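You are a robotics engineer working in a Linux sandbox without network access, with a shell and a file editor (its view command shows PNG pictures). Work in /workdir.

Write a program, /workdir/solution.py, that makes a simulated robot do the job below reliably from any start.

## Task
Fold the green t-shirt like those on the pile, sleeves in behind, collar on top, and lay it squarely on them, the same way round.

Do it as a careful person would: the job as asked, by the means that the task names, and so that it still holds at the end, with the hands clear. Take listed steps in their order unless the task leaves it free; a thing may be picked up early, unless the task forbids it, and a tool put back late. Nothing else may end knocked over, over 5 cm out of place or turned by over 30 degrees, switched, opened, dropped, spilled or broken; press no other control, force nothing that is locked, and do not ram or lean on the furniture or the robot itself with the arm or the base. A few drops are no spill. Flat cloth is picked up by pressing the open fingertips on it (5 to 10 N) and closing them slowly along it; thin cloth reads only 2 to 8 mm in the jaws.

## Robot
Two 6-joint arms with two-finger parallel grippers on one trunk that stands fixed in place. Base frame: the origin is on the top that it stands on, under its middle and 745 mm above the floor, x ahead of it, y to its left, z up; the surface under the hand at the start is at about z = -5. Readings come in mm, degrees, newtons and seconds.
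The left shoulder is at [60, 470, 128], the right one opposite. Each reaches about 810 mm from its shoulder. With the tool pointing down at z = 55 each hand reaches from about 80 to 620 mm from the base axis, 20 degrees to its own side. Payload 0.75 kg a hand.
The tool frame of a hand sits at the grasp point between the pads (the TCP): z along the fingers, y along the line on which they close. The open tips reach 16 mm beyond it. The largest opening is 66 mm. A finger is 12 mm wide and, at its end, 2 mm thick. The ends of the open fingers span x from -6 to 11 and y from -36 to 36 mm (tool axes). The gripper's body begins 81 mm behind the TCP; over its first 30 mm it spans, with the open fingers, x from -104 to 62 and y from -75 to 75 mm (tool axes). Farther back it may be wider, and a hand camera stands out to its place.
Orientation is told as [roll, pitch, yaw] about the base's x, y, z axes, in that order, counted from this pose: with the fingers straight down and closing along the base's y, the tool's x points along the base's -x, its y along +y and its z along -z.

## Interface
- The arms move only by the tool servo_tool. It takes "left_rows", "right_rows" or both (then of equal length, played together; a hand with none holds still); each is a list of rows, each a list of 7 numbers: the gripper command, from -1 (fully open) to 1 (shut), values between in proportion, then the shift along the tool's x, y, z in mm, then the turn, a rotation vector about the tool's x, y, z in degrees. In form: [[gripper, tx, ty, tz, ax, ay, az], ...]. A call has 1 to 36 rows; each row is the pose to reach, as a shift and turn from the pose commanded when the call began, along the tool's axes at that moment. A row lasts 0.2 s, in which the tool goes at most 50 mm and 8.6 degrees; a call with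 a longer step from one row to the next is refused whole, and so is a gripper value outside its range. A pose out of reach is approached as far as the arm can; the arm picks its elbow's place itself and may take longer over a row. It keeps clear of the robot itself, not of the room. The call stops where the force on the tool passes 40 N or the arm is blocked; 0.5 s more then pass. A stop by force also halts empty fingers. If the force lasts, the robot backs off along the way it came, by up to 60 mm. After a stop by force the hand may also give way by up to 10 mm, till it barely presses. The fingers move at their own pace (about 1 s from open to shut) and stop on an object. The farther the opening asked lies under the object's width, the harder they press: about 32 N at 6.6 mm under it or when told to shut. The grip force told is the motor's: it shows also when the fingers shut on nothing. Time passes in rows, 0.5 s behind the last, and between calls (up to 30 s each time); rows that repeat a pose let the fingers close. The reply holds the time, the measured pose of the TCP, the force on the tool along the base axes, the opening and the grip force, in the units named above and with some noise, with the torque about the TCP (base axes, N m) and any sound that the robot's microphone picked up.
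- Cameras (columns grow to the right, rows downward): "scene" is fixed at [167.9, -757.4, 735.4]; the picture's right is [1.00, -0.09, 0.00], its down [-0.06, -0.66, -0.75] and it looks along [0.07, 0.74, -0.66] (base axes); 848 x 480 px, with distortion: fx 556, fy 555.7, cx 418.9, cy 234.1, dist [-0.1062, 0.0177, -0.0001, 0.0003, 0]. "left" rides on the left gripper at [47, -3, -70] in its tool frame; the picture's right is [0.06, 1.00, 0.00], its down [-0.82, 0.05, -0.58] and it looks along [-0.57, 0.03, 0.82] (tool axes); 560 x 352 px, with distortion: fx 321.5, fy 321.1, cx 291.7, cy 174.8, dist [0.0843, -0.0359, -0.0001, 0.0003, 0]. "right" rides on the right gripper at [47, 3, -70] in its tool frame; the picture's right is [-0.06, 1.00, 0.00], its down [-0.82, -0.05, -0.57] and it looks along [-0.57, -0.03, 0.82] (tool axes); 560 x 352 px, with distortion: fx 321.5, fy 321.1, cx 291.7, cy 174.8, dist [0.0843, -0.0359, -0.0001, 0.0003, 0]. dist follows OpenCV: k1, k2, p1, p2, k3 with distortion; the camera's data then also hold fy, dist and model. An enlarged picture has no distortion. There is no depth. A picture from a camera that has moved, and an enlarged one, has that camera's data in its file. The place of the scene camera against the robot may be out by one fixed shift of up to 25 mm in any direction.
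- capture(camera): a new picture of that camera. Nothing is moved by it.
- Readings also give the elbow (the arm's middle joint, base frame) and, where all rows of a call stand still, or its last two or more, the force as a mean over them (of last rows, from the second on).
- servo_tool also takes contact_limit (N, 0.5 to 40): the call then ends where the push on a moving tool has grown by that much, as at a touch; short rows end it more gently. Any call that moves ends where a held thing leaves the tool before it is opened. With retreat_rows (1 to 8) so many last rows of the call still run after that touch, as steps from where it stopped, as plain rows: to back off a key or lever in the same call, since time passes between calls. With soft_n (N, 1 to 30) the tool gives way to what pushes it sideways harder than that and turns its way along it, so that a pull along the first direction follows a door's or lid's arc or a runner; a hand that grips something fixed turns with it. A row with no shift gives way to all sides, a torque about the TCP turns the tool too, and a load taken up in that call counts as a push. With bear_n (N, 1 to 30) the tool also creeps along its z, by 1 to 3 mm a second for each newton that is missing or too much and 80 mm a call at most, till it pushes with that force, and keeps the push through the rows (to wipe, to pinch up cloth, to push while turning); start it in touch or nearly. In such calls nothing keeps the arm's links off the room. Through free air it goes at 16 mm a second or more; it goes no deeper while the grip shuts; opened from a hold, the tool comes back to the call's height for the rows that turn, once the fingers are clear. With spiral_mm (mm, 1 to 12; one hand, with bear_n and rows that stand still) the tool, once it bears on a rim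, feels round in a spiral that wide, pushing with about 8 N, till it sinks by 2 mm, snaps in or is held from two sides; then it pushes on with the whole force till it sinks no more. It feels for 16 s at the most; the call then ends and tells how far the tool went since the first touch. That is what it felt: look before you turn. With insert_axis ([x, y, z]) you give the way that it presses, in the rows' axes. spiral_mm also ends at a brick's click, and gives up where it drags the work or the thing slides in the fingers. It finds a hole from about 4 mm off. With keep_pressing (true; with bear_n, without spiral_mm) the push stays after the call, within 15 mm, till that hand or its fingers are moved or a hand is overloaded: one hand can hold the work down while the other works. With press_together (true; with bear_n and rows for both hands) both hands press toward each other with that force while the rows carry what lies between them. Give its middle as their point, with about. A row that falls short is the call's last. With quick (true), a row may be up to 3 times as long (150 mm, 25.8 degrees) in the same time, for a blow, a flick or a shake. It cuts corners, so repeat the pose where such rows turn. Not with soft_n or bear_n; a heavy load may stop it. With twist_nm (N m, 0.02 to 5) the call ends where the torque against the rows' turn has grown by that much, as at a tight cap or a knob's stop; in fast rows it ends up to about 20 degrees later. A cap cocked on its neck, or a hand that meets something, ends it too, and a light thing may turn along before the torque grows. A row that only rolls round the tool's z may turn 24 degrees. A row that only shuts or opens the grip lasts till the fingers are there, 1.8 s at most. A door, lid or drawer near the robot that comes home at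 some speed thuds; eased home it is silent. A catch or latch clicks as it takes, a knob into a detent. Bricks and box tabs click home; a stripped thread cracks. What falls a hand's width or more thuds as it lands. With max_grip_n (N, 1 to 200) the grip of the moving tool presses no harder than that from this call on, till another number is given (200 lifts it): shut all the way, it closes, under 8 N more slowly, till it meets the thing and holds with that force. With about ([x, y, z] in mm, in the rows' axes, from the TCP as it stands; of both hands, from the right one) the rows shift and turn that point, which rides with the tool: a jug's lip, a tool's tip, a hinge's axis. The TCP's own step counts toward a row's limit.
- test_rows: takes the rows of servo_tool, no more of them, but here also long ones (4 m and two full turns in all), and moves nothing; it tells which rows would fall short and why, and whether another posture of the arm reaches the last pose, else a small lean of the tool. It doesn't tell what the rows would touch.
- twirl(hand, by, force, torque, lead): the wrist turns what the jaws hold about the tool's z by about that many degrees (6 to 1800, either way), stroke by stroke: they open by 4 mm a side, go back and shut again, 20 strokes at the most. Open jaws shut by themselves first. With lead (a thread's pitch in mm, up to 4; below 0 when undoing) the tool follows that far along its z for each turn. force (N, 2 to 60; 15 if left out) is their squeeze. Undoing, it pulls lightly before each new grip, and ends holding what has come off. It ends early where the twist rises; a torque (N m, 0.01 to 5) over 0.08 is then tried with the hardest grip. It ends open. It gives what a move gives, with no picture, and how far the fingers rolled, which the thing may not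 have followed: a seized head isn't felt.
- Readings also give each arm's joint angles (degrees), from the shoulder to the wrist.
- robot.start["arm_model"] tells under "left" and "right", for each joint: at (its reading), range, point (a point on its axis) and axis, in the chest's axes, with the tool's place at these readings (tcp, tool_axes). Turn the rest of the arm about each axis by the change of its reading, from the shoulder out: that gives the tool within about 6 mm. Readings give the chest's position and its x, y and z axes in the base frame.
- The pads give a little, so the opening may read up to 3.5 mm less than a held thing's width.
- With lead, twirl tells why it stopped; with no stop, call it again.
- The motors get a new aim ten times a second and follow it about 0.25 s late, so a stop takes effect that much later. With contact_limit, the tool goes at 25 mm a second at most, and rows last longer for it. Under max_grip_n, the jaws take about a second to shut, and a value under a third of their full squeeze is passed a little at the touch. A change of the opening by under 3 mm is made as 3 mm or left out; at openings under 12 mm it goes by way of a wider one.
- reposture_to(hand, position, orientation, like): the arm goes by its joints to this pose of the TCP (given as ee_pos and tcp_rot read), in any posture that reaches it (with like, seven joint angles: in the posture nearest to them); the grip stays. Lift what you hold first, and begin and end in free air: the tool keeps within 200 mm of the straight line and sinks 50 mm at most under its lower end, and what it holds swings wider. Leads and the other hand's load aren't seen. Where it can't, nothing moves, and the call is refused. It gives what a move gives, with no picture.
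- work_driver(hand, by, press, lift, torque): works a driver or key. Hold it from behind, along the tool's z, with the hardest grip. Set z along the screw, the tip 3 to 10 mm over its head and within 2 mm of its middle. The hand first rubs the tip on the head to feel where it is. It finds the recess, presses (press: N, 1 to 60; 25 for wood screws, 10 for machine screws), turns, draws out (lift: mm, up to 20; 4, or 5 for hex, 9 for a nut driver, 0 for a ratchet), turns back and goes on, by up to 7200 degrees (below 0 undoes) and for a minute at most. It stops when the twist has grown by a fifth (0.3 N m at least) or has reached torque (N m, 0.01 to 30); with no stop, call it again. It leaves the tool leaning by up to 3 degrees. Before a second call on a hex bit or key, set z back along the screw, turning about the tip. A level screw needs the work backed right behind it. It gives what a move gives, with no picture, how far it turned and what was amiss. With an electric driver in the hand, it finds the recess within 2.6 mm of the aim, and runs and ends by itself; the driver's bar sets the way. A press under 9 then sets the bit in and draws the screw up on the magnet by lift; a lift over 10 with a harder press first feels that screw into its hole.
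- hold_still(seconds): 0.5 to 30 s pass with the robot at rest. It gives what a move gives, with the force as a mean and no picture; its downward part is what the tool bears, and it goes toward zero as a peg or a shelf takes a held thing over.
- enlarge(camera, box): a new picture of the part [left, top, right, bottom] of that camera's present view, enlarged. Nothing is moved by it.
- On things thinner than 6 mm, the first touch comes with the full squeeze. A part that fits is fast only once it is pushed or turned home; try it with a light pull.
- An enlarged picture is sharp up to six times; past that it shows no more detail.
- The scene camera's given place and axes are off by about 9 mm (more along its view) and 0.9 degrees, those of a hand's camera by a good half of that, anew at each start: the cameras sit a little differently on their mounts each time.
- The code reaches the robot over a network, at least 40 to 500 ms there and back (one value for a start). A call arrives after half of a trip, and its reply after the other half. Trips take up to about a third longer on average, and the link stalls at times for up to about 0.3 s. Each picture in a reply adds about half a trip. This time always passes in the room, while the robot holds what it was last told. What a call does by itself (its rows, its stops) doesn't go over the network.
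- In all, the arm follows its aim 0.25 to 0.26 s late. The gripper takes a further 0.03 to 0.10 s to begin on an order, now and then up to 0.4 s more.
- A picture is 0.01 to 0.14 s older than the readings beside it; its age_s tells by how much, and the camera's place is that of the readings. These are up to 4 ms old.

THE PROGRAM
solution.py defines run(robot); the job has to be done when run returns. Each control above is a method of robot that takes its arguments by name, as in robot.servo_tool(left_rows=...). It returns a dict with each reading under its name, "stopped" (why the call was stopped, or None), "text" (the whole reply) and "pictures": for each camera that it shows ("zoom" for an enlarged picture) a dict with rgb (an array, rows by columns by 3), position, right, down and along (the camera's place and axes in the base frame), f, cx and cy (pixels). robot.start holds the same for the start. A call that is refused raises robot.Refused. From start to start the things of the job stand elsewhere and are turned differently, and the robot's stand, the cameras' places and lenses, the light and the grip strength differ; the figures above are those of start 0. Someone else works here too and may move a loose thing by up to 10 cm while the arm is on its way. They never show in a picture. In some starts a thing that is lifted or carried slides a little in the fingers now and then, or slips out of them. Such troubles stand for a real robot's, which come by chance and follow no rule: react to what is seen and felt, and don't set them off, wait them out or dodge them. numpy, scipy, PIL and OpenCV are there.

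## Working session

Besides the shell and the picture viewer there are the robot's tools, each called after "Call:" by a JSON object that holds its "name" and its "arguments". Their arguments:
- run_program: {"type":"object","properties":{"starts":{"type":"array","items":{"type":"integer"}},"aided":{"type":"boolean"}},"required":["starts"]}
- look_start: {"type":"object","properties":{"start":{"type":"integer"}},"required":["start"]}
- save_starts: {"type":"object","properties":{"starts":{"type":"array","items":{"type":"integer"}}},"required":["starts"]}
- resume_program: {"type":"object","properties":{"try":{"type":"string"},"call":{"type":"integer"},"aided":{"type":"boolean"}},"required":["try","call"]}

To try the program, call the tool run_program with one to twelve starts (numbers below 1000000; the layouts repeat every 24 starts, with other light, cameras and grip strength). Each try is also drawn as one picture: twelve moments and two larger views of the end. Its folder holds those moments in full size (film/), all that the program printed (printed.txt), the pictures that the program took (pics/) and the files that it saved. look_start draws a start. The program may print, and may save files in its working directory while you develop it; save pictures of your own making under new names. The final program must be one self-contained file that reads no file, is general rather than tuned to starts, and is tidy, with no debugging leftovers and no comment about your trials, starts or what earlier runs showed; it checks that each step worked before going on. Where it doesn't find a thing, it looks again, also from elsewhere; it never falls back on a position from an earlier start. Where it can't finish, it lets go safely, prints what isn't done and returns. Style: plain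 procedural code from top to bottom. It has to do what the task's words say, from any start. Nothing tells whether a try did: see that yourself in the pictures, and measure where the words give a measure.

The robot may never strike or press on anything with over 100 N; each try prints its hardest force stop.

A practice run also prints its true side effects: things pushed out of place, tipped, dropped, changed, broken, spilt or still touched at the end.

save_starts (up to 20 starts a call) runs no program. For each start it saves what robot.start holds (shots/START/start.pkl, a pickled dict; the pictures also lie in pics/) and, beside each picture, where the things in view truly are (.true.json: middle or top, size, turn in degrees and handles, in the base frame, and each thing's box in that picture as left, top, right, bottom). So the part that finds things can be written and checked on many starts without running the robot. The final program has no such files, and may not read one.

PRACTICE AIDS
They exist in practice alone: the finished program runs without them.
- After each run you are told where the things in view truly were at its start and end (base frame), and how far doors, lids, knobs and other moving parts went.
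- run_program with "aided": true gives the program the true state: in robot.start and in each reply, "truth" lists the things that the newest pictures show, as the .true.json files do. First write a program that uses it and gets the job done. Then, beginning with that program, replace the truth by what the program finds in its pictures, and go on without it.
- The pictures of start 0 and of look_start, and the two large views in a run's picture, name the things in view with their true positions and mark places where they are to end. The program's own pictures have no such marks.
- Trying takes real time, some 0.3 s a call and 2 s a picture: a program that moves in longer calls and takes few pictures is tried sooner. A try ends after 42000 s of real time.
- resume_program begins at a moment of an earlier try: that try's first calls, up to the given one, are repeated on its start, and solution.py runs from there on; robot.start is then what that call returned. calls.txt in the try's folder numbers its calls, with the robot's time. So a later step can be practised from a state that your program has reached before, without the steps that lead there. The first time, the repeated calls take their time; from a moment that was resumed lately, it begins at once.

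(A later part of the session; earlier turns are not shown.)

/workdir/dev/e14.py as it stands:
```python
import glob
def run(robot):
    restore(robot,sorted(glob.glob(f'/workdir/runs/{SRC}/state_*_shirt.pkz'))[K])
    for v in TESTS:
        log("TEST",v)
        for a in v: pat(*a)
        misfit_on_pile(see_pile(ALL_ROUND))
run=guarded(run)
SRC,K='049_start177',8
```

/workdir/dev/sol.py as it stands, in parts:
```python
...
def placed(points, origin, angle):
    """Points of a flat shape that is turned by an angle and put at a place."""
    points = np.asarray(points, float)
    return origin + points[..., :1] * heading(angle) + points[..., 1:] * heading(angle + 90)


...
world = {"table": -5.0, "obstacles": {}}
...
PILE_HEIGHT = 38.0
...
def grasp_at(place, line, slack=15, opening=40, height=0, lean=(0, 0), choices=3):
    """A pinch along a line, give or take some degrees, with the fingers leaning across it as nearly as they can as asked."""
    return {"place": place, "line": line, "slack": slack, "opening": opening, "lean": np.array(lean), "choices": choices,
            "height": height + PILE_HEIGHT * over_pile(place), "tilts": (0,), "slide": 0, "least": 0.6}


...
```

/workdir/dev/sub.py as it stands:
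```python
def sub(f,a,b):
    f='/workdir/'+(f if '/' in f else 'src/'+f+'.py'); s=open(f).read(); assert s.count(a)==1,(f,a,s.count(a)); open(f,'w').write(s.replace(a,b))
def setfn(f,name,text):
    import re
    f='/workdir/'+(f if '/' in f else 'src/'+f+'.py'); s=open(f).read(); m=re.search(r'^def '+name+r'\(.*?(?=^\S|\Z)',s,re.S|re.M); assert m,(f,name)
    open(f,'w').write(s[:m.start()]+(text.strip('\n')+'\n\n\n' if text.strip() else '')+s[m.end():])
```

```bash
cd /workdir; cat src/j_main.py; cat src/i_fold.py
```

```text
# ---------------------------------------------------------------- the job

MOST_STEPS = 120
ALL_ROUND = [(1.3, 1.4), (0, 1.5), (-1.3, 1.4), (-1.6, 0), (-0.4, 0), (-1.3, -1.4), (0, -1.5), (1.3, -1.4), (0.4, 0)]


def ways_on(shirt, last, names):
    """Named plans for the shirt as it lies, those first that bring it farthest. A plan may be missing."""
    folded = measure(shirt)
    if folded and folded["bottom"] < -235:
        yield "in half", fold_in_half(folded)
    elif folded and -100 < folded["bottom"] < -35:
        yield "onto the pile", lift_onto_pile(folded, 10 * names[-2:].count("onto the pile"))
        yield "aside", draw_aside(folded)
    flat, wanted = flatness(shirt), 0.865 if "stretch" in names[-3:] and last.get("score", 0) > -30 else 0.835
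    log("FLAT", flat, wanted)  #DBG
    if flat > wanted:
        yield "sides in", fold_sides(shirt)
    if "trail" in last:
        yield from ways_to_stretch(shirt, last["trail"], 410 - 40 * names[-2:].count("trail"))
    patience = 18 if "sides in" in names[-6:] else 9
    if len(names) < patience or "shake" in names[-patience:]:
        yield from ways_to_flatten(shirt)
    if 0.8 < flat <= wanted:
        yield "sides in", fold_sides(shirt)


def next_step(shirt, last, names):
    """The name and plan of the next step. What has just been done, or tried again and again, gives way to something else."""
    repeats = []
    for name, plan in ways_on(shirt, last, names):
        if plan and names[-3:] != [name] * 3:
            if name != last.get("name") or name in ("trail", "aside"):
                return name, plan
            if names[-2:] != [name] * 2:
                repeats.append((name, plan))
    return repeats[0] if repeats else ("shake", next(filter(None, ways_to_shake_out(shirt, last)), None))


def fold_and_pile():
    """Look at the shirt, do the step that suits it and look again, till it lies neatly on the pile."""
    near, last, names = survey(), {}, []
    for step in range(MOST_STEPS):
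        bare, shirt = pile_is_bare(), see_shirt(near)
        name, plan = next_step(shirt, last, names) if shirt else ("shake", not bare and off_the_pile())
        names.append(name if plan else "look")
        if names[-4:] == ["look"] * 4:
            raise Trouble("the shirt is not to be found within reach on the table")
        if plan and hook(name, plan): raise Trouble("cut off")  #DBG
        if not (plan and carry_out(plan)):
            continue
        near, last = plan["middle"], dict(plan, name=name)
        if name == "onto the pile":
            before_pat()  #DBG
            for way in plan["poses"].values():
                x, y = seen_from(way[-2][:2], *world["pile"])
                pat((0.7 * x, 72 * np.sign(y)))
            misfit = misfit_on_pile(see_pile(ALL_ROUND))
            if misfit <= 0.9 + 0.25 * step / MOST_STEPS:
                return
            if step > MOST_STEPS - 10:
                break
    raise Trouble("the shirt has not come to lie neatly folded on the pile")


def run(robot):
    wake_up(robot)
    try:
        fold_and_pile()
        print("The shirt is folded and lies on the pile.")
    except (Trouble, robot.Refused) as trouble:
        log("Trouble", trouble)  #DBG
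        print(f"Not done: {trouble}.")
    let_go(HANDS)
# ---------------------------------------------------------------- folding
# The ways of the hands (ahead, height) in the two folds.

SIDES_WAYS = np.array([[(-25, 326), (-132, 213), (-175, 157), (-91, 95), (-30, 40), (0, 16)],
                       [(-48, 326), (-151, 211), (-181, 158), (-94, 96), (-31, 41), (0, 16)]])
HALF_WAY = [(0, 40), (-170, 168), (-160, 168), (-80, 168), (-5, 110), (65, 28), (110, 20)]
HALF_PACES = (30, 55, 20, 45, 55, 55, 40)


def extent(shirt, origin, angle, y=0.0, band=8.0):
    """From where to where the shirt reaches along a line that runs at y beside an axis."""
    local = seen_from(GRID[shirt["mask"]], origin, angle)
    along = local[np.abs(local[:, 1] - y) <= band, 0]
    return np.array([along.min(), along.max()]) if len(along) else np.zeros(2)


def sides_at(shirt, origin, angle, x):
    """From where to where the shirt reaches across an axis."""
    return extent(shirt, origin, angle + 90, -x)


def collar_offset(shirt, origin, angle):
    """How far the collar lies beside an axis. Not a number if its two points do not stand out as they should."""
    outline = seen_from(shirt["outline"], origin, angle)
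    right, left = (outline[np.argmax(outline[:, 0] - (outline[:, 1] - y) ** 2 / 250)] for y in (-COLLAR[1], COLLAR[1]))
    log("COLLAR", right, left)  #DBG
    return (right + left)[1] / 2 if np.abs(left - right - (0, 99)).max() < 17 else np.nan


def box(rear, front, half_width):
    return np.array([(front, half_width), (rear, half_width), (rear, -half_width), (front, -half_width)])


def ideal(origin, angle, bottom, width=200):
    """The measures of a shirt whose sides are folded in just as they should be."""
    return {"origin": origin, "angle": angle, "bottom": bottom, "top": COLLAR[0] - EGGS[0], "sides": lambda x: np.array([-0.5, 0.5]) * width}


def moved_by(plan, origin, angle):
    """Where a plan for two hands takes a place and a bearing on the cloth."""
    poses = np.mean(list(plan["poses"].values()), axis=0)
    turn = poses[-1, 3] - poses[0, 3]
    return placed(origin - poses[0, :2], poses[-1, :2], turn), angle + turn


def fold_sides(shirt):
    """A plan to fold both sides behind a shirt that lies flat and face up.

    The hands lift it by the line of one fold, so that this side falls behind. They lay down the other sleeve and
    side, then go back over them with the front.
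    """
    origin, angle = shirt["eggs"]
    hem = sides_at(shirt, origin, angle, -200)
    free = at(shirt["room"], placed(joined([-200], hem[:, None]), origin, angle)) > 8
    hem = np.where(free, hem, (-150, 150))
    middles = hem.mean() * (1 if np.ptp(hem) > 295 else 0.4), collar_offset(shirt, origin, angle)

    def later(put):
        return sum(ease_for_both(put((-15, y)), put((-145, y)), [90]) for y in (-60, 60)) / 4

    def flaw(plan):
        strip = moved_by(plan, origin, angle)
        half = plan["twist"] < 45 and fold_in_half(ideal(*strip, -EGGS[0], 175))
        onto = half and lift_onto_pile(ideal(*moved_by(half, *strip), COLLAR[0] - EGGS[0] - TOP_LENGTH))
        return sum(max(step["twist"] - 25, 0) + step["off"] / 4 if step else 75 for step in (plan, half, onto)) if half else np.inf

    plans = []
    for side in (1, -1):
        ys = middles + side * SIDE_FOLD[:, 1]
        bottom, top = (extent(shirt, origin, angle, y, 4)[end] for end, y in enumerate(ys))
        log("CHORD", side, bottom, top, hem)  #DBG
        if bottom < -240 and 122 < top < 170 and (side * hem).max() > 125:
            grasps = [grasp_at(placed(point, origin, angle), angle + 90) for point in zip((bottom + 16, top - 16), ys)]
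            plans.append(hang_by_two(grasps, top - bottom - 27, box(-175, 20, 220), SIDES_WAYS, later, [side], 35, flaw))
    return best_of(plans)


def measure(shirt):
    """The middle line of a shirt whose sides are folded in, with its ends and its width. None if it is not neat."""
    if not shirt["eggs"] or shirt["area"] > 95000:
        return None
    origin, angle = shirt["eggs"]
    bottom, top = extent(shirt, origin, angle, 0, 70)
    places = np.linspace(max(bottom + 25, -190), 115, 12)
    edges = np.array([sides_at(shirt, origin, angle, x) for x in places])
    room = at(shirt["room"], placed(joined(places[:, None, None], edges[..., None]), origin, angle))
    shown = (room.min(axis=1) > 8) | (places > -100)
    slope, offset = np.polyfit(places[shown], edges[shown].mean(axis=1), 1)
    widths = np.ptp(edges[shown], axis=1)
    log("MEASURE", round(bottom), round(top), "offset", np.array([offset, offset + 150 * slope]), widths.round())  #DBG
    origin, angle = placed((0, offset), origin, angle), angle + np.degrees(slope)
    centred = abs(offset) < 19 and abs(collar_offset(shirt, origin, angle)) < 19
    if top > 150 and centred and np.abs(widths - (170 if bottom < -150 else 185)).max() < 27:
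        return {"origin": origin, "angle": angle, "bottom": bottom, "top": top, "sides": lambda x: sides_at(shirt, origin, angle, x)}
    return None


def fold_in_half(strip):
    """A plan to lift the strip by the line of its last fold, draw the hem under it and lay it back on top."""
    origin, angle, x = strip["origin"], strip["angle"], strip["top"] - TOP_LENGTH
    ys = strip["sides"](x) + (24, -24)
    grasps = [grasp_at(placed((x, y), origin, angle), angle, 15, 44, 2, placed((0, -30 * np.sign(y)), 0, angle), choices=8)
              for y in ys]
    stops = [stops_on(HALF_WAY, grasp["place"], angle + 180) for grasp in grasps]
    plans = [plan_carry(dict(zip(hands, grasps)), dict(zip(hands, stops)), HALF_PACES) for hands in (HANDS, HANDS[::-1])]
    plan = min(filter(None, plans), key=lambda plan: plan["twist"] + plan["off"] / 2 - 30 * arms_apart(plan["carry"], 25), default=None)
    return plan and dict(plan, middle=placed((x + 100 - HALF_WAY[-1][0], 0), origin, angle))


# ---------------------------------------------------------------- onto the pile

# Each way has a cost; how far from the collar or, below zero, from the fold the hands take the shirt's sides; by how much
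# they keep away from the mast; how far short of its place they let the hanging end down; and how high they let go.
WAYS_ONTO_PILE = [(0, 82, (0, -4), 0, 0), (12, 82, (0, 3), 12, 0), (17, 94, (2, 3), 6, 0),
                  (25, -76, (0, -5), 0, 0), (37, -94, (0, 3), 6, 0), (45, 94, (12, 8), 6, 20)]
LAYING = np.array([(-1, 1.1), (-0.99, 0.87), (-0.51, 0.58), (-0.14, 0.22), (0, 0)])  # (ahead, height) in shares of what hangs
SKEW = 3.0  # the hanging end lands turned away from the mast by so much


def move_packet(packet, hold, middle, way, short, drop):
    """A plan to take the folded shirt by its sides and to lay it on the pile, the hanging end first."""
    origin, angle = packet["origin"], packet["angle"]
    x = packet["top" if hold > 0 else "bottom"] - hold
    edges, hanging = packet["sides"](x), packet["top"] - packet["bottom"] - abs(hold)
    grasps = [scoop_at(placed((x, y), origin, angle), angle + inward, min(45, np.ptp(edges) / 2 - 40))
              for y, inward in zip(edges, (90, -90))]
    places = np.array([grasp["place"] for grasp in grasps])
    ends = placed(seen_from(places, origin, angle) - ((packet["bottom"] + packet["top"]) / 2 - 2, 0), middle, way)
    hands = HANDS[::-1] if np.diff(places[:, 1] + 2 * ends[:, 1]) > 0 else HANDS
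    laying = np.maximum(LAYING * (hanging - short, hanging), (-np.inf, drop)) + (0, PILE_HEIGHT + 18)
    turn, pull, (back, top), shares = wrap(way - angle), 180 * (hold < 0), laying[0], np.array([0.25, 0.5, 0.75, 1])
    straight = np.linspace(places.mean(axis=0), ends.mean(axis=0) + (back + 15) * heading(way + pull), 5)[1:]
    for detour in (0, 70, 140):
        swung = placed((places - places.mean(axis=0))[:, None], straight + np.outer(4 * shares * (1 - shares), (detour, 0)), shares * turn)
        stops = {hand: stops_on([(0, 45), (-25, 135), (-35, top)], places[i], angle + pull)
                 + [(*point, top, share * turn) for point, share in zip(swung[i], shares)]
                 + stops_on(laying, ends[i], way + pull, turn) for i, hand in enumerate(hands)}
        plan = passes_mast(stops, 100) and plan_carry(dict(zip(hands, grasps)), stops, (30, 45, 45, 60, 60, 60, 60, 40, 20, 35, 35, 35), 8)
        if plan:
            return dict(plan, middle=middle, hold=hold)
    return None


def lift_onto_pile(packet, more=0):
    """The best plan to lay the folded shirt on the pile, held so much more from its end than usual."""
    middle, way = world["pile"]
    outward = np.sign([heading(way)[0], middle @ heading(way + 90)])
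    more += 0.7 * (packet["top"] - packet["bottom"] - TOP_LENGTH)
    best, bar = None, np.inf
    for cost, hold, shift, short, drop in WAYS_ONTO_PILE:
        aim = placed(outward * shift, middle, way), way + SKEW * outward[1] * (hold > 0)
        plan = cost + 20 < bar and move_packet(packet, hold + np.sign(hold) * more, *aim, short, drop)
        cost += plan["twist"] + plan["off"] / 3 if plan else np.inf
        if cost < bar:
            best, bar = plan, cost
    return best


def draw_aside(packet):
    """A plan to draw the folded shirt by its fold, along an arc, to where the hands get it onto the pile."""
    origin, angle, bottom, pivot = packet["origin"], packet["angle"], packet["bottom"], packet["top"] - 62
    grasp = grasp_at(placed((bottom + 10, 0), origin, angle), angle, 15, 56, 2)
    rim, room = rim_of(box(bottom, packet["top"], 92), 45), depth_in(free_top())
    least_room = min(at(room, placed(rim, origin, angle)).min(), 5) - 5
    arcs = itertools.product(range(-120, 121, 15), (0, 30, 60, 110, 200))
    for turn, run in sorted(arcs, key=lambda arc: 2 * abs(arc[0]) + arc[1])[1:]:
        turns = np.linspace(0, turn, 9)
        pivots = placed((pivot, 0), origin, angle) - np.cumsum(run / 9 * heading(angle + turns), axis=0)
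        origins = placed((-pivot, 0), pivots, angle + turns)
        if at(room, placed(rim[:, None], origins, angle + turns)).min() < least_room:
            continue
        stops = joined(placed((bottom + 26, 0), origins, angle + turns), [20], turns[:, None]).tolist()
        plans = filter(None, (plan_carry({hand: grasp}, {hand: stops}, [45] * 9) for hand in HANDS))
        plan = min(plans, key=lambda plan: plan["twist"] + plan["off"], default=None)
        if plan and all(lift_onto_pile(ideal(origins[i], angle + turns[i], bottom)) for i in (-1, -2)):
            return dict(plan, middle=placed((50, 0), origins[-1], angle + turn))
    return None


def pat(place, shift=(0, 0), height=13, opening=46):
    """Press the open fingertips lightly on the shirt and move them by a shift. Both are told in the pile's axes."""
    grasp = grasp_at(placed(place, *world["pile"]), world["pile"][1], 45, opening, height)
    shift = np.r_[placed(shift, 0, world["pile"][1]), 0, 0, 0, 0]
    for hand in nearest_first(grasp["place"]):
        for _, pose in pinch_poses(hand, grasp):
            rows = rows_through({hand: pose + [HOVER * UP, HOVER * UP, 0 * UP, shift, shift + HOVER * UP]}, (40, 18, 8, 25))
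            if rows and (clearance(hand, rows[hand]) > 8).all() and come_over(rows, opening):
                play(rows, opening)
                tuck(hand)
                return


def misfit_on_pile(pictures):
    """The worst of the shirt's faults on the pile, as a share of what is allowed."""
    save_state("shirt", shirt=dict(pictures=pictures, middle=world["pile"][0])); log_fit()  #DBG
    local = np.mgrid[-170:170:CELL, -150:150:CELL].transpose(1, 2, 0)
    shirt = len(pictures) > 2 and shirt_in(pictures, pile_cells(100), PILE_HEIGHT + 32)[0]
    if not (shirt and shirt["eggs"]):
        return np.inf
    heights = relief(pictures, placed(local, *world["pile"]))
    cloth, thick = (ndimage.binary_fill_holes(largest_part(without_specks(heights > level, 5)))
                    for level in (0, PILE_HEIGHT + np.interp(local[..., 0], (-95, -85), (16, 9))))
    beyond = (np.abs(local) - PILE_SIZE / 2).max(axis=-1)
    rear, right = local[thick].min(axis=0, initial=0) + PILE_SIZE / 2
    left = PILE_SIZE[1] / 2 - local[thick, 1].max(initial=0)
    faults = {"sticks out": (beyond - 6 * (heights < 33))[cloth].max(initial=0) / 13,
              "falls short": max(rear - 2, left, right, left + right) / 20,
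              "not square": (~thick)[(beyond < -20) & (local[..., 0] < 50)].mean() / 0.05,
              "lumpy": (heights[cloth] > PILE_HEIGHT + 58).sum() / 300,
              "askew": abs(wrap(shirt["eggs"][1] - world["pile"][1])) / 10,
              "off the middle": np.abs(seen_from(placed([(0, 0), (140, 0)], *shirt["eggs"]), *world["pile"])[:, 1]).max() / 19}
    log("CHECK", {name: round(float(fault), 2) for name, fault in faults.items()}, np.array([rear, left, right]))  #DBG
    return max(faults.values())


def off_the_pile():
    """A plan to lift the shirt off the pile again."""
    return hang_by_one(grasp_at(placed(DICE.uniform((20, -40), (70, 40)), *world["pile"]), world["pile"][1] + 180, 90, height=8))
```

```bash
cd /workdir; cat dev/build.sh; ls dev; cat dev/dbg.py 2>/dev/null | head -120
```

```text
#!/bin/bash
# usage: build.sh [experiment file] ; with 'final' strips debugging
cd /workdir
if [ "$1" = final ]; then cat src/*.py | grep -v '#DBG' > solution.py
else cat src/a_*.py dev/dbg.py $(ls src/*.py | grep -v src/a_) $1 > solution.py; fi
cat src/a_*.py dev/dbg.py $(ls src/*.py | grep -v src/a_) > dev/sol.py
python3 -m py_compile solution.py; date
build.sh
cal1.pkl
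cal1.py
cal2.py
cal3.py
coll.py
coll2.py
cover.py
dbg.py
dry.py
e.py
e1.py
e10.py
e11.py
e12.py
e13.py
e14.py
e2.py
e3.py
e4.py
e5.py
e6.py
e7.py
e8.py
e9.py
e_half.py
e_mid.py
e_side.py
ends.py
events.py
film.py
ideal.py
idx.py
last.py
lays.py
ld.py
lib0.py
lib1.py
maps.py
meas.py
mkcache.py
mock.py
mont.py
onto.py
rev.py
sag.py
sc.sh
scv.py
seq.py
sol.py
sol_old.py
src_016
src_017
src_018
src_032
src_033
src_034
src_037
src_041
src_043
src_045
src_046
st.py
strips.py
sub.py
sum.sh
t_18.py
t_basket.py
t_chk.py
t_drag.py
t_fit.py
t_hem.py
t_lift.py
t_map.py
t_next.py
t_onto.py
t_pinch.py
t_plan.py
t_reach.py
t_rec.py
t_room.py
t_sides.py
t_st.py
t_strip.py
t_way.py
t_why.py
tens.py
top.py
trans.py
up.py
vc.py
why.py
worlds.py
import os, pickle, time, copy
np.set_printoptions(precision=1, suppress=True, linewidth=200)
IN_RUN = "_start" in os.getcwd() or "/runs/" in os.getcwd()
START = int("".join(itertools.takewhile(str.isdigit, os.getcwd().split("start")[-1]))) if IN_RUN else -1
DBG = {"n": 0, "t": time.time(), "calls": 0}
def log(*a):
    if IN_RUN:
        with open("log.txt", "a") as f: print(*a, file=f)
    else: print(*a)
def truth(name="green t-shirt"):
    ts = [x for x in DBG.get("truth") or [] if x["name"] == name]
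    return max(ts, key=lambda x: x["centre"][2]) if ts else None
def log_reply(tag, hands):
    r = link["reply"]; now = time.time()
    import sys
    tag = sys._getframe(2).f_code.co_name
    extra = [l for l in r["text"].split("\n") if l and not l.startswith(("time_s", "left_", "right_", "chest", "stops so far", "left joints", "right joints"))]
    for h in hands:
        p = tool_pose(h, arm[h]["q"])[0]; m = tool_pose(h, true_joints(h))[0]
        log(f"  #{DBG['calls']} {tag} t={r['time_s']:.1f} {h[0]} {p} err {m-p} F {r[h+'_wrist_force']} w {r[h+'_width']} g {r[h+'_gripper_force']} real {now-DBG['t']:.0f}")
        with open("joints.txt", "a") as f: print(DBG["calls"], tag, h, *np.round(np.r_[arm[h]["q"], true_joints(h)], 2), file=f)
    if extra: log("   >>", extra)
    DBG["t"] = now
def log_picture(p):
    DBG["n"] += 1; p["id"] = DBG["n"]; p["truth"] = DBG.get("truth")
    pickle.dump(dict(p, raw=None), open(f"p{DBG['n']:03d}.pkl", "wb"))
def save_state(name, **extra):
    if not IN_RUN: return
    def slim(v):
        if isinstance(v, dict): return v["id"] if "rgb" in v and "id" in v else {k: slim(x) for k, x in v.items()}
        if isinstance(v, list): return [slim(x) for x in v]
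        return v
    import gzip
    pickle.dump(dict(arm=arm, world=world, calls=DBG["calls"], time=link["reply"]["time_s"], truth=DBG.get("truth"), **slim(extra)), gzip.open(f"state_{DBG['calls']:04d}_{name}.pkz", "wb", 1))
    log(f"STATE {name} call {DBG['calls']} t={link['reply']['time_s']} pic {DBG['n']} {time.strftime('%H:%M:%S')}", {k: v for k, v in (truth() or {}).items() if k in ("own_corners", "neck", "lies_open", "top_z")})
class Spy:
    def __init__(self, robot): self._r = robot; DBG["truth"] = robot.start.get("truth")
    def __getattr__(self, k):
        v = getattr(self._r, k)
        if k in ("start", "Refused"): return v
        def f(**kw):
            DBG["calls"] += 1
            r = v(**kw)
            if r.get("truth"): DBG["truth"] = r["truth"]
            return r
        return f


def guarded(f):
    def run(robot):
        try: f(Spy(robot))
        except Exception:
            import traceback; log("CRASH", traceback.format_exc())
    return run


def restore(robot, path):
    import gzip
    s = pickle.load(gzip.open(path)); link.update(robot=robot, reply=robot.start); world.update(s["world"]); DBG["calls"] = s["calls"]
    for h in HANDS: arm[h].update(s["arm"][h])
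    return s
def log_fit():
    t, p = truth(), truth("folded green t-shirt")
    if t and p:
        o, a = np.array(p["centre"][:2]), p["yaw"] + 90; a += 180 * (abs(wrap(a - world["pile"][1])) > 90)
        log("TRUE corners", seen_from(np.array(t["corners"])[:, :2], o, a).round().tolist(), "neck", seen_from(np.array(t["neck"][:2]), o, a).round(), "top", t["top_z"] - p["foot_top_z"][1], "pile", p["centre"], p["yaw"])
```

```bash
cd /workdir; grep -hE '^\S*\s*(TRUE|CHECK|TEST)|TRUE|CHECK' runs/049_start177/log.txt | cut -c1-260 | head -20; cat dev/e13.py; ls cache | tail -3
```

```text
TRUE corners [[100.0, 92.0], [-99.0, 89.0], [-104.0, -92.0], [88.0, -94.0]] neck [105.   1.] top 47.0 pile [165.0, -208.0, 24.0] -88.0
CHECK {'sticks out': 0.42, 'falls short': 0.42, 'not square': 0.0, 'lumpy': 0.0, 'askew': 0.49, 'off the middle': 0.46} [ 4.5  8.5 -1.5]
TRUE corners [[104.0, 91.0], [-99.0, 89.0], [-104.0, -92.0], [92.0, -93.0]] neck [106.   3.] top 41.0 pile [165.0, -208.0, 24.0] -88.0
CHECK {'sticks out': 0.12, 'falls short': 0.33, 'not square': 0.0, 'lumpy': 0.04, 'askew': 0.47, 'off the middle': 0.43} [ 4.5  6.5 -1.5]
TRUE corners [[99.0, -78.0], [100.0, 104.0], [-103.0, 91.0], [-103.0, -87.0]] neck [108.  18.] top 42.0 pile [165.0, -208.0, 24.0] -88.0
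CHECK {'sticks out': 0.42, 'falls short': 0.23, 'not square': 0.0, 'lumpy': 0.0, 'askew': 0.32, 'off the middle': 0.8} [ 4.5 -3.5  4.5]
TRUE corners [[112.0, -58.0], [103.0, 110.0], [-105.0, 92.0], [-89.0, -82.0]] neck [115.  14.] top 37.0 pile [165.0, -207.0, 24.0] -88.0
CHECK {'sticks out': 1.96, 'falls short': 0.62, 'not square': 0.06, 'lumpy': 0.0, 'askew': 0.32, 'off the middle': 0.72} [ 12.5 -19.5  12.5]
TRUE corners [[112.0, -58.0], [103.0, 110.0], [-105.0, 92.0], [-89.0, -82.0]] neck [115.  14.] top 33.0 pile [165.0, -207.0, 24.0] -88.0
CHECK {'sticks out': 1.96, 'falls short': 0.62, 'not square': 0.07, 'lumpy': 0.0, 'askew': 0.32, 'off the middle': 0.62} [ 12.5 -19.5  12.5]
TRUE corners [[101.0, -64.0], [99.0, 121.0], [-108.0, 93.0], [-79.0, -76.0]] neck [113.  25.] top 39.0 pile [165.0, -207.0, 24.0] -88.0
CHECK {'sticks out': 1.96, 'falls short': 0.62, 'not square': 0.03, 'lumpy': 0.0, 'askew': 0.51, 'off the middle': 1.6} [ 12.5 -23.5  12.5]
TRUE corners [[101.0, 94.0], [-96.0, 102.0], [-100.0, -89.0], [75.0, -106.0]] neck [102.  -2.] top 43.0 pile [166.0, -207.0, 24.0] -88.0
CHECK {'sticks out': 0.58, 'falls short': 0.23, 'not square': 0.0, 'lumpy': 0.0, 'askew': 0.34, 'off the middle': 0.49} [ 6.5 -5.5  0.5]
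TRUE corners [[105.0, 89.0], [-96.0, 102.0], [-101.0, -89.0], [76.0, -107.0]] neck [103.  -2.] top 37.0 pile [166.0, -207.0, 24.0] -88.0
CHECK {'sticks out': 0.88, 'falls short': 0.23, 'not square': 0.0, 'lumpy': 0.0, 'askew': 0.48, 'off the middle': 0.49} [ 6.5 -5.5 -7.5]
TRUE corners [[101.0, 113.0], [-102.0, 107.0], [-94.0, -84.0], [88.0, -88.0]] neck [107.  18.] top 38.0 pile [166.0, -207.0, 24.0] -88.0
CHECK {'sticks out': 1.35, 'falls short': 0.33, 'not square': 0.02, 'lumpy': 0.0, 'askew': 0.03, 'off the middle': 1.01} [  6.5 -17.5   6.5]
TRUE corners [[81.0, 122.0], [-95.0, 111.0], [-93.0, -82.0], [92.0, -93.0]] neck [102.  28.] top 44.0 pile [166.0, -207.0, 24.0] -88.0
CHECK {'sticks out': 1.5, 'falls short': 0.62, 'not square': 0.0, 'lumpy': 0.0, 'askew': 0.29, 'off the middle': 1.4} [ 14.5 -19.5   0.5]
T0=time.time(); LIMIT=185
def hook(name,plan):
    t=(time.time()-T0)/60; DBG["plan"]=plan
    if t>LIMIT+20 or t>LIMIT and name not in ("sides in","in half","onto the pile","aside") or t>LIMIT-30 and DBG.get("name")=="onto the pile" and name=="shake": return True
    DBG["name"]=name; log("STEP",name.replace(" the pile","").replace(" ","")+(str(len(plan["grasps"])) if name=="stretch" else ""),True); log("twist",plan["twist"],"score",plan.get("score"),"hold",plan.get("hold"),"min",round(t))
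_misfit=misfit_on_pile
def before_pat(): log("STEP",f"<pre{_misfit(see_pile(ALL_ROUND)):.2f}>",True)
def stroke(hand,end):
    x, y = seen_from(end[:2], *world["pile"]); s=np.sign(y)
    grasp = grasp_at(placed((0.7 * x, 50 * s), *world["pile"]), world["pile"][1], 15, 46, 29, choices=8)
    plan = plan_carry({hand: grasp}, {hand: [(*placed((0.7 * x, y * s), *world["pile"]), grasp["height"], 0) for y in (65,80)]}, (10,10))
    if plan and come_over(plan["down"], 46): play({hand: [*plan["down"][hand], *plan["carry"][hand], *plan["away"][hand]]}, 46); tuck(hand)
def misfit_on_pile(pictures):
    m=_misfit(pictures); log("STEP",f"<{m:.2f}>",True)
    if m<3:
        for hand, way in DBG["plan"]["poses"].items(): stroke(hand, way[-2])
        log("STEP",f"<str{_misfit(see_pile(ALL_ROUND)):.2f}>",True)
    return m if time.time()-T0>(LIMIT-30)*60 else 9
run=guarded(run)
world15.pkw
world18.pkw
world3.pkw
```

```bash
cd /workdir; cat > dev/e.py <<'EOF'
TESTS=[[((10,0),(0,20),20,66)],[((10,10),(0,-20),13,66)],[((10,-72),(0,20),13,66)],[((50,122),(0,-30),9,66),((-50,122),(0,-30),9,66)],[((10,10),(0,-20),6,66)]]
EOF
dev/build.sh "dev/e14.py dev/e.py"; cat src/f_carry.py | sed -n 1,110p; ls cache | grep 049 | wc -l
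```

```text
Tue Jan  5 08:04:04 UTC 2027
# ---------------------------------------------------------------- pinching and carrying
# A pose is [x, y, height, line, lean x, lean y]: where the fingertips are over the table, the bearing of the
# line on which they close, and by how many degrees the fingers point away from straight down.

TIP = np.array([2.5, 0.0, 16.0])
UP = np.array([0, 0, 1.0, 0, 0, 0])
HOVER = 70.0
CARRY_TILT = 35.0
SCOOP = 34.0  # how far a finger slides to get under an edge
LEANS = np.array([(0, 0)] + [lean * heading(way) for lean in (10, 20, 30, 40, 55, 70, 85) for way in range(0, 360, 30)])
LEAN_CHANGE = np.polyval((0.01, 0.3, 0), norm(LEANS[:, None] - LEANS))  # what it costs to go from one to another


def posture(hand, pose):
    axes = rot_by(pose[..., :2:-1] * [1, -1, 0]) @ rot_z(pose[..., 3] - 90) @ DOWN
    return solve(hand, above(pose, pose[..., 2]) - axes @ TIP, axes)


def is_clear(hand, begin, end, steps):
    """Whether the hand gets from one pose to another without touching anything or flipping its wrist."""
    q = posture(hand, np.linspace(begin, end, steps + 1))
    return (clearance(hand, q) > 8).all(axis=0) & (np.abs(np.diff(q, axis=0)) < 60).all(axis=(0, -1))


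def behind_mast(hand, pose, q):
    return (np.abs(q[..., 0]) > 103) & (SIDE[hand] * pose[..., 1] < 0)


def give(hand, pose):
    """How far below the table the hand has to aim to press on it with a few newtons."""
    return 1.8 + norm(pose[:2] - SHOULDER[hand][:2]) / 165


def grasp_at(place, line, slack=15, opening=40, height=0, lean=(0, 0), choices=3):
    """A pinch along a line, give or take some degrees, with the fingers leaning across it as nearly as they can as asked."""
    return {"place": place, "line": line, "slack": slack, "opening": opening, "lean": np.array(lean), "choices": choices,
            "height": height + PILE_HEIGHT * over_pile(place), "tilts": (0,), "slide": 0, "least": 0.6}


def scoop_at(edge, inward, depth):
    """A pinch through all layers, so far in from an edge. The fingers tilt, and the lower one slides in under the cloth."""
    from_the_air = not at(world["top"], edge - 12 * heading(inward))
    grasp = grasp_at(edge + depth * heading(inward), inward, opening=OPEN, height=5 * from_the_air, choices=24)
    return dict(grasp, tilts=(42, 32), slide=depth + 10, least=7.1)


def parted(pose, grasp, opening, back=0):
    """The pose in which open fingers, if they are tilted, have their lower tip so far back from where they shut."""
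    tilt = pose[4:] @ heading(grasp["line"])
    ahead, rise = opening / 2 * heading(tilt) * bool(grasp["slide"])
    return pose + rise * UP + np.r_[(ahead - back) * heading(grasp["line"]), 0, 0, 0, 0]


def touch_down(pose, grasp):
    return parted(pose, grasp, grasp["opening"], grasp["slide"])


def pinch_poses(hand, grasp):
    """The best poses in which a hand can do a pinch, each after the degrees by which it is off what is asked."""
    if hand not in grasp:
        turn, lean, tilt, flip = np.array(list(itertools.product(
            range(-grasp["slack"], grasp["slack"] + 1, 15), range(-40, 41, 10), grasp["tilts"], (0, 180)))).T
        line = grasp["line"] + turn
        height = grasp["height"] + arm[hand]["touch"] + np.abs(lean) / 7 + tilt / 25
        poses = joined(grasp["place"], np.c_[height, line + flip], placed(np.c_[tilt, lean], 0, line))
        off = 1.3 * np.abs(turn) + norm(lean[:, None] * heading(line + 90) - grasp["lean"]) + np.abs(tilt - tilt[0])
        begins = np.array([touch_down(pose, grasp) for pose in poses])
        clear = is_clear(hand, poses - give(hand, poses[0]) * UP, begins, 1) & is_clear(hand, begins, begins + HOVER * UP, 1)
        grasp[hand] = sorted(zip(off[clear].round(), poses[clear]), key=lambda choice: choice[0])[:grasp["choices"]]
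    return grasp[hand]


def poses_along(hand, pose, stops):
    """Poses for stops, or None. The hand keeps its lean against the cloth as far as its reach allows.

    A stop is (x, y, height, turn since the pinch).
    """
    lean = seen_from(pose[4:], 0, pose[3]).clip((-CARRY_TILT, -90), (CARRY_TILT, 90))
    stops, leans = np.array(stops)[:, None], placed(LEANS + lean, 0, pose[3])
    goals = joined(stops + (0, 0, 0, pose[3]), placed(leans, 0, stops[..., 3]))
    q = posture(hand, goals)
    costs = np.where((clearance(hand, q) > 8) & ~behind_mast(hand, goals, q), norm(LEANS * [1, 1.5]), np.inf)
    for i in reversed(range(len(stops) - 1)) if np.isfinite(costs.min(axis=1)).all() else ():
        flips = np.abs(q[i, :, None, 3::2] - q[i + 1, :, 3::2]).max(axis=-1) > 190
        costs[i] += np.where(flips, np.inf, LEAN_CHANGE + costs[i + 1]).min(axis=1)
    poses, last = [pose], 0
    for choices, cost in zip(goals, costs + costs.min(axis=1).max()):
        batches = np.split(np.argsort(cost + LEAN_CHANGE[last])[:np.isfinite(cost).sum()], [4])
        last = next((i for batch in batches if len(batch) for i in batch[is_clear(hand, poses[-1], choices[batch], 6)]), None)
        if last is None:
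            return None
        poses.append(choices[last])
    return poses


def rows_through(poses, paces, calm=0):
    """Postures, one a row, that take the hands through their poses together, or None.

    The first legs, so many as are to be calm, are smoothed over one swing of hanging cloth, so that it ends at rest.
    """
    changes = np.diff(list(poses.values()), axis=1)
    counts = np.maximum(norm(changes[..., :3]) / paces, norm(changes[..., 3:]) / (0.2 * np.array(paces) + 2)).max(axis=0)
    rows = {}
    for hand, way in poses.items():
        legs = [np.linspace(a, b, int(count) + 2)[1:] for a, b, count in zip(way, way[1:], counts)]
        if calm:
            legs[:calm] = [ndimage.uniform_filter1d(np.vstack([way[0], *legs[:calm], way[calm], way[calm]]), 5, 0, mode="nearest")]
        rows[hand] = posture(hand, np.vstack(legs))
    return rows if np.isfinite(list(rows.values())).all() and arms_apart(rows) else None

484
```

Call:
{"name": "resume_program", "arguments": {"try": "049_start177", "call": 288, "aided": true}}

```text
start 177: the program ran to its end; ended at 808 s after 110 calls; force stops 0; side effects: none; picture: runs/050_start177/film.png
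truly, at the start (base frame, mm): green t-shirt middle [99.0, 229.0, 15.0], its own corners (two of the hem, then the upper outer ends) [[44.0, 222.0, -4.0], [104.0, 234.0, -5.0], [112.0, 161.0, -6.0], [90.0, 352.0, -5.0]], the middle of its top edge [153.0, 250.0, -5.0], 22% lying open; washing basket middle [524.0, -251.0, 58.0], turned -80.0 degrees; folded green t-shirt middle [165.0, -208.0, 24.0], turned -88.0 degrees; folded green t-shirt middle [165.0, -220.0, 3.0], turned -91.0 degrees
truly, at the end (base frame, mm): green t-shirt middle [159.0, -216.0, 49.0], its own corners (two of the hem, then the upper outer ends) [[235.0, -160.0, 38.0], [225.0, -284.0, 38.0], [198.0, -173.0, 60.0], [206.0, -239.0, 43.0]], the middle of its top edge [277.0, -210.0, 36.0], 27% lying open; folded green t-shirt middle [165.0, -215.0, 24.0], turned -89.0 degrees; folded green t-shirt middle [165.0, -222.0, 3.0], turned -91.0 degrees; washing basket middle [524.0, -251.0, 58.0], turned -80.0 degrees
```

```bash
cd /workdir; grep -E 'TEST|TRUE|CHECK|CRASH| pat ' runs/050_start177/log.txt | cut -c1-220
```

```text
TEST [((10, 0), (0, 20), 20, 66)]
TRUE corners [[104.0, 92.0], [-101.0, 90.0], [-104.0, -91.0], [95.0, -89.0]] neck [108.   6.] top 40.0 pile [165.0, -208.0, 24.0] -88.0
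CHECK {'sticks out': 0.12, 'falls short': 0.45, 'not square': 0.0, 'lumpy': 0.02, 'askew': 0.32, 'off the middle': 0.39} [4.5 6.5 2.5]
TEST [((10, 10), (0, -20), 13, 66)]
TRUE corners [[106.0, 87.0], [-99.0, 88.0], [-105.0, -91.0], [96.0, -93.0]] neck [109.   2.] top 41.0 pile [165.0, -208.0, 24.0] -88.0
CHECK {'sticks out': 0.12, 'falls short': 0.33, 'not square': 0.0, 'lumpy': 0.0, 'askew': 0.61, 'off the middle': 0.81} [ 4.5  6.5 -1.5]
TEST [((10, -72), (0, 20), 13, 66)]
TRUE corners [[106.0, 89.0], [-100.0, 88.0], [-99.0, -93.0], [97.0, -89.0]] neck [111.   6.] top 43.0 pile [165.0, -208.0, 24.0] -88.0
CHECK {'sticks out': 0.0, 'falls short': 0.45, 'not square': 0.0, 'lumpy': 0.0, 'askew': 0.62, 'off the middle': 0.63} [4.5 6.5 2.5]
TEST [((50, 122), (0, -30), 9, 66), ((-50, 122), (0, -30), 9, 66)]
TRUE corners [[105.0, 93.0], [-102.0, 84.0], [-101.0, -92.0], [96.0, -90.0]] neck [111.   6.] top 43.0 pile [165.0, -215.0, 24.0] -89.0
CHECK {'sticks out': 0.58, 'falls short': 0.62, 'not square': 0.0, 'lumpy': 0.0, 'askew': 0.64, 'off the middle': 0.97} [ 4.5 12.5 -5.5]
TEST [((10, 10), (0, -20), 6, 66)]
TRUE corners [[106.0, 86.0], [-99.0, 82.0], [-102.0, -93.0], [97.0, -92.0]] neck [112.   3.] top 42.0 pile [165.0, -215.0, 24.0] -89.0
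CHECK {'sticks out': 0.58, 'falls short': 0.72, 'not square': 0.34, 'lumpy': 0.0, 'askew': 0.68, 'off the middle': 1.34} [ 4.5 14.5 -5.5]
```

```bash
cd /workdir; grep -E 'TEST|#' runs/050_start177/log.txt | cut -c1-170 | awk '/TEST/{n=0} {n++; if(n<7) print}' | head -50
```

```text
TEST [((10, 0), (0, 20), 20, 66)]
  #289 go_to t=622.0 r [ 176.2 -208.9  139.8] err [ 1.3  0.6 -1.5] F [1.2, 0.8, 2.1] w 65.9 g 0.0 real 1100
  #290 play t=624.9 r [ 175.  -189.   139.8] err [ 0.6 -0.7 -2.6] F [-0.2, -0.3, -3.8] w 65.9 g 0.0 real 13
  #291 go_to t=626.6 r [ 118.6 -326.2  263.3] err [-2.   0.6  3.1] F [2.2, 1.7, 3.1] w 65.9 g 0.1 real 1
  #292 go_to t=629.4 r [272.1 -99.8 328.5] err [0.2 2.9 4.3] F [-4.2, -5.1, -5.5] w 65.9 g 0.0 real 2
  #294 go_to t=632.1 r [159.6 -99.3 327.6] err [ 1.   1.8 -0.3] F [3.3, 5.6, 4.6] w 65.9 g 0.1 real 2
TEST [((10, 10), (0, -20), 13, 66)]
  #310 go_to t=656.9 r [ 175.6 -199.   132.8] err [2.4 1.7 0.8] F [0.3, -0.1, 3.3] w 65.9 g 0.0 real 5
  #311 play t=659.8 r [ 176.7 -218.9  132.8] err [ 1.8  0.4 -2.8] F [-1.3, 1.1, -3.3] w 65.9 g 0.1 real 16
  #312 go_to t=661.5 r [ 125.3 -329.1  263.3] err [ 2.2 -1.4 -2.5] F [-0.1, 0.3, -4.1] w 65.9 g 0.1 real 1
  #313 go_to t=664.3 r [272.1 -99.8 328.5] err [-0.8  1.9 -0.2] F [-4.2, -4.7, -5.4] w 65.9 g 0.0 real 2
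  #315 go_to t=667.0 r [159.6 -99.3 327.6] err [ 0.2  2.5 -0.6] F [1.9, 5.5, 3.7] w 65.9 g 0.1 real 2
TEST [((10, -72), (0, 20), 13, 66)]
  #331 go_to t=691.7 r [ 180.3 -280.8  132.8] err [-1.7  2.9 -1.2] F [0.5, 0.3, 2.8] w 65.9 g 0.0 real 5
  #332 play t=694.6 r [ 179.1 -260.9  132.8] err [ 0.8  0.6 -0. ] F [0.3, -0.1, -2.9] w 65.9 g 0.0 real 18
  #333 go_to t=696.2 r [ 136.7 -335.1  263.3] err [-1.7 -0.9  1.2] F [-0.2, -1.1, -2.7] w 65.9 g 0.0 real 1
  #334 go_to t=698.9 r [272.1 -99.8 328.5] err [ 2.2 -0.5 -0.4] F [-3.4, -4.6, -5.5] w 65.9 g 0.0 real 2
  #336 go_to t=701.6 r [159.6 -99.3 327.6] err [ 2.7  1.7 -1. ] F [2.1, 5.7, 3.3] w 65.9 g 0.2 real 2
TEST [((50, 122), (0, -30), 9, 66), ((-50, 122), (0, -30), 9, 66)]
  #352 go_to t=726.4 r [209.2 -84.9  90.8] err [ 1.5 -4.   1.1] F [-1.8, -6.2, -1.3] w 65.9 g 0.2 real 5
  #353 play t=729.5 r [ 210.9 -114.8   90.8] err [ 2.  -0.5 -6.1] F [0.9, 0.5, -4.2] w 65.9 g 0.1 real 14
  #354 go_to t=731.5 r [ 120.4 -327.   263.3] err [-1.4 -0.2 -0.9] F [1.7, 1.7, 2.8] w 65.9 g 0.0 real 2
  #355 go_to t=734.6 r [115.3 -99.3 112.9] err [-0.5 -0.8  0.2] F [-1.3, -5.6, -1.6] w 65.9 g 0.1 real 2
  #356 go_to t=736.0 r [109.1 -85.5  90.8] err [ 1.4 -0.3  0.1] F [-0.2, -4.7, 0.1] w 65.9 g 0.1 real 1
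TEST [((10, 10), (0, -20), 6, 66)]
  #377 go_to t=773.5 r [ 192.9 -186.7  213.1] err [-0.9  0.8  2.3] F [0.1, 0.2, 2.3] w 65.9 g 0.1 real 6
  #378 go_to t=776.7 r [ 175.6 -199.   125.8] err [-0.3 -0.1 -0.6] F [-0.2, -0.3, 2.4] w 65.9 g 0.1 real 2
  #379 play t=779.7 r [ 176.7 -218.9  125.8] err [-0.1  1.3 -3.2] F [-0.7, -0.4, -3.5] w 65.9 g 0.1 real 19
  #380 go_to t=781.4 r [ 125.3 -329.1  263.3] err [ 1.2 -1.5 -2.9] F [1.1, -1.0, -3.1] w 65.9 g 0.1 real 1
  #381 go_to t=784.1 r [272.1 -99.8 328.5] err [ 0.8  0.1 -2.2] F [-3.4, -4.6, -4.1] w 65.9 g 0.1 real 1
```

View /workdir/runs/050_start177/film.png

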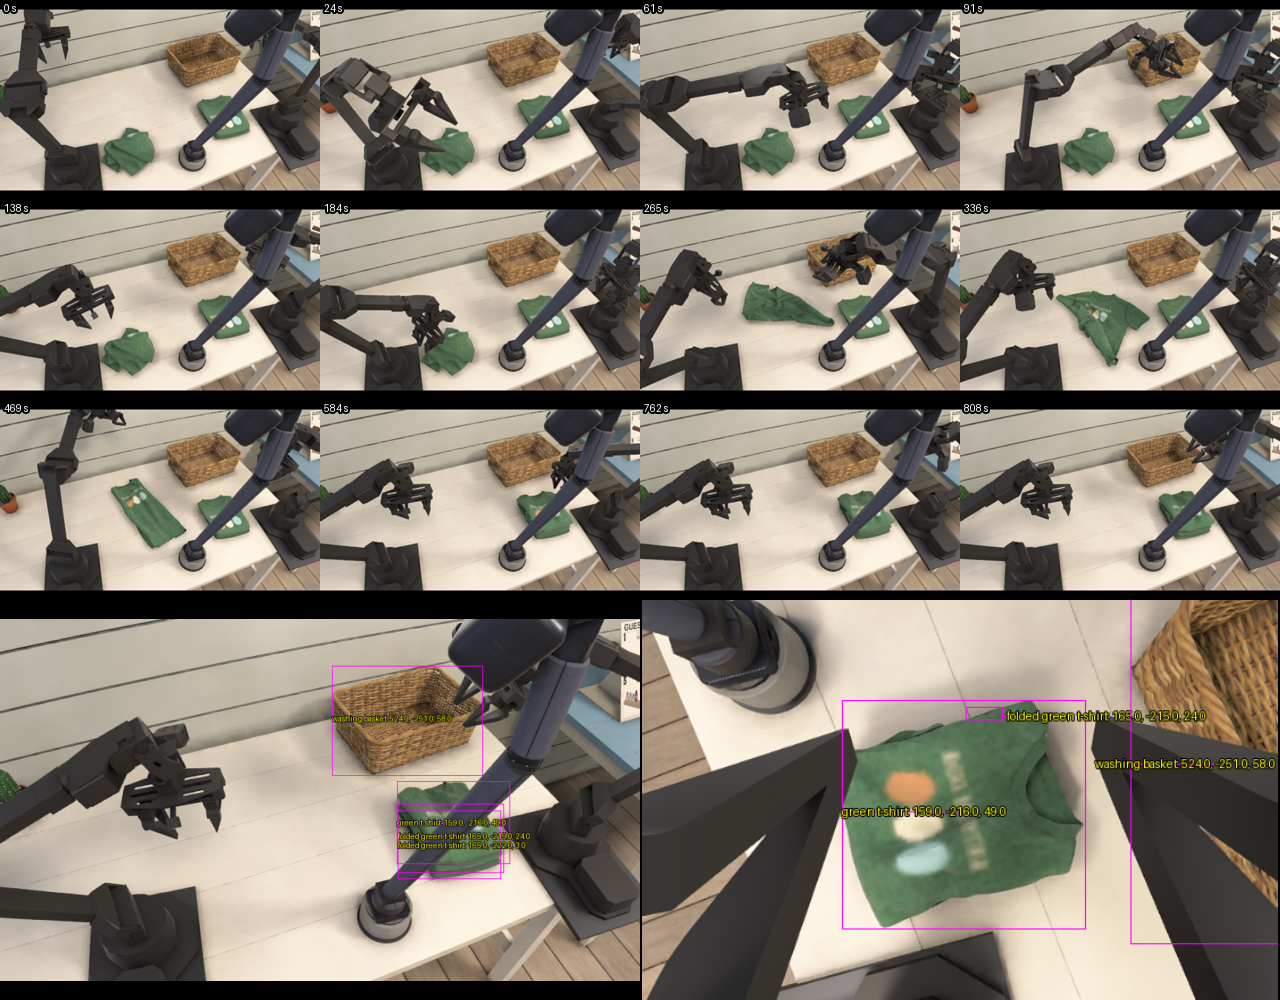

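```bash
cd /workdir; python3 - <<'EOF'
exec(open('dev/sub.py').read())
sub('i_fold','grasp = grasp_at(placed(place, *world["pile"]), world["pile"][1], 45, opening, height)','grasp = dict(grasp_at(placed(place, *world["pile"]), world["pile"][1], 45, opening), height=PILE_HEIGHT + height)')
EOF
cat > dev/e.py <<'EOF'
TESTS=[[((10,-10),(0,40),13,66)],[((50,126),(0,-35),10,66),((-50,126),(0,-35),10,66)],[((10,10),(0,-40),13,66)],[((10,-10),(0,40),8,66)],[((10,-45),(0,-40),13,66)],[((50,-126),(0,45),10,66),((-50,-126),(0,45),10,66)]]
EOF
dev/build.sh "dev/e14.py dev/e.py"; grep -n "PILE_HEIGHT\b.*=\|PILE_SIZE =" src/*.py | head -3
```

```text
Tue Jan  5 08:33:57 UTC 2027
src/e_survey.py:5:PILE_SIZE = np.array([229.0, 189.0])
src/e_survey.py:6:PILE_HEIGHT = 38.0
```

Call:
{"name": "resume_program", "arguments": {"try": "049_start177", "call": 288, "aided": true}}

```text
start 177: the program ran to its end; ended at 854 s after 135 calls; force stops 0; side effects: none; picture: runs/051_start177/film.png
truly, at the start (base frame, mm): green t-shirt middle [99.0, 229.0, 15.0], its own corners (two of the hem, then the upper outer ends) [[44.0, 222.0, -4.0], [104.0, 234.0, -5.0], [112.0, 161.0, -6.0], [90.0, 352.0, -5.0]], the middle of its top edge [153.0, 250.0, -5.0], 22% lying open; washing basket middle [524.0, -251.0, 58.0], turned -80.0 degrees; folded green t-shirt middle [165.0, -208.0, 24.0], turned -88.0 degrees; folded green t-shirt middle [165.0, -220.0, 3.0], turned -91.0 degrees
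truly, at the end (base frame, mm): green t-shirt middle [159.0, -192.0, 48.0], its own corners (two of the hem, then the upper outer ends) [[238.0, -135.0, 38.0], [226.0, -267.0, 38.0], [198.0, -145.0, 62.0], [205.0, -217.0, 41.0]], the middle of its top edge [277.0, -191.0, 36.0], 28% lying open; folded green t-shirt middle [165.0, -208.0, 24.0], turned -88.0 degrees; folded green t-shirt middle [165.0, -220.0, 3.0], turned -91.0 degrees; washing basket middle [524.0, -251.0, 58.0], turned -80.0 degrees
```

```bash
cd /workdir; grep -E 'TEST|TRUE|CHECK|CRASH| play ' runs/051_start177/log.txt | cut -c1-200
```

```text
TEST [((10, -10), (0, 40), 13, 66)]
  #290 play t=625.5 r [ 174.5 -179.   132.8] err [ 0.4 -0.6 -3.5] F [0.0, -0.2, -4.5] w 65.9 g 0.0 real 23
TRUE corners [[105.0, 102.0], [-103.0, 100.0], [-101.0, -77.0], [97.0, -70.0]] neck [112.  22.] top 49.0 pile [165.0, -208.0, 24.0] -88.0
CHECK {'sticks out': 0.27, 'falls short': 0.62, 'not square': 0.01, 'lumpy': 0.02, 'askew': 0.18, 'off the middle': 1.33} [ 4.5 -3.5 12.5]
TEST [((50, 126), (0, -35), 10, 66), ((-50, 126), (0, -35), 10, 66)]
  #311 play t=660.7 r [ 210.9 -115.8  129.8] err [ 1.6 -0.1 -4.8] F [-0.5, 0.8, -3.3] w 65.9 g 0.1 real 12
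  #315 play t=670.5 r [ 110.8 -116.5  129.8] err [ 1.4 -1.3 -6. ] F [-0.7, -0.7, -3.1] w 65.9 g 0.3 real 13
TRUE corners [[97.0, -70.0], [99.0, 107.0], [-101.0, 98.0], [-101.0, -78.0]] neck [111.  23.] top 48.0 pile [165.0, -208.0, 24.0] -88.0
CHECK {'sticks out': 0.27, 'falls short': 0.62, 'not square': 0.0, 'lumpy': 0.0, 'askew': 0.19, 'off the middle': 1.23} [ 2.5 -3.5 12.5]
TEST [((10, 10), (0, -40), 13, 66)]
  #337 play t=710.9 r [ 177.9 -238.9  132.8] err [ 0.8  0.  -2.6] F [-0.1, -0.7, -3.6] w 65.9 g 0.2 real 21
TRUE corners [[108.0, 87.0], [-94.0, 90.0], [-111.0, -83.0], [94.0, -95.0]] neck [111.   0.] top 40.0 pile [165.0, -208.0, 24.0] -88.0
CHECK {'sticks out': 0.27, 'falls short': 0.23, 'not square': 0.0, 'lumpy': 0.0, 'askew': 1.1, 'off the middle': 1.35} [ 2.5  4.5 -1.5]
TEST [((10, -10), (0, 40), 8, 66)]
  #358 play t=745.9 r [ 174.5 -179.   127.8] err [ 0.4  0.9 -2.2] F [0.3, 0.2, -3.9] w 65.9 g 0.0 real 26
TRUE corners [[109.0, 104.0], [-97.0, 112.0], [-107.0, -67.0], [96.0, -71.0]] neck [113.  23.] top 46.0 pile [165.0, -208.0, 24.0] -88.0
CHECK {'sticks out': 0.88, 'falls short': 0.62, 'not square': 0.15, 'lumpy': 0.0, 'askew': 0.5, 'off the middle': 1.44} [  2.5 -11.5  12.5]
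TEST [((10, -45), (0, -40), 13, 66)]
  #379 play t=781.2 r [ 181.  -293.8  132.8] err [ 0.5  0.2 -2. ] F [-0.1, -0.7, -1.9] w 65.9 g 0.0 real 22
TRUE corners [[111.0, 102.0], [-95.0, 108.0], [-111.0, -70.0], [96.0, -84.0]] neck [112.  12.] top 35.0 pile [165.0, -208.0, 24.0] -88.0
CHECK {'sticks out': 0.73, 'falls short': 0.33, 'not square': 0.12, 'lumpy': 0.0, 'askew': 0.76, 'off the middle': 0.91} [ 2.5 -9.5  6.5]
TEST [((50, -126), (0, 45), 10, 66), ((-50, -126), (0, 45), 10, 66)]
  #400 play t=816.3 r [ 220.7 -287.5  129.8] err [ 0.7 -0.1 -1.1] F [0.0, -0.9, -3.7] w 65.9 g 0.0 real 12
  #404 play t=825.9 r [ 120.6 -288.2  129.8] err [ 0.8 -1.5 -1.5] F [1.4, -0.4, -2.6] w 65.9 g 0.0 real 10
TRUE corners [[111.0, 102.0], [-96.0, 109.0], [-111.0, -70.0], [96.0, -75.0]] neck [113.  13.] top 36.0 pile [165.0, -208.0, 24.0] -88.0
CHECK {'sticks out': 0.73, 'falls short': 0.42, 'not square': 0.17, 'lumpy': 0.0, 'askew': 0.62, 'off the middle': 0.91} [ 2.5 -9.5  8.5]
```

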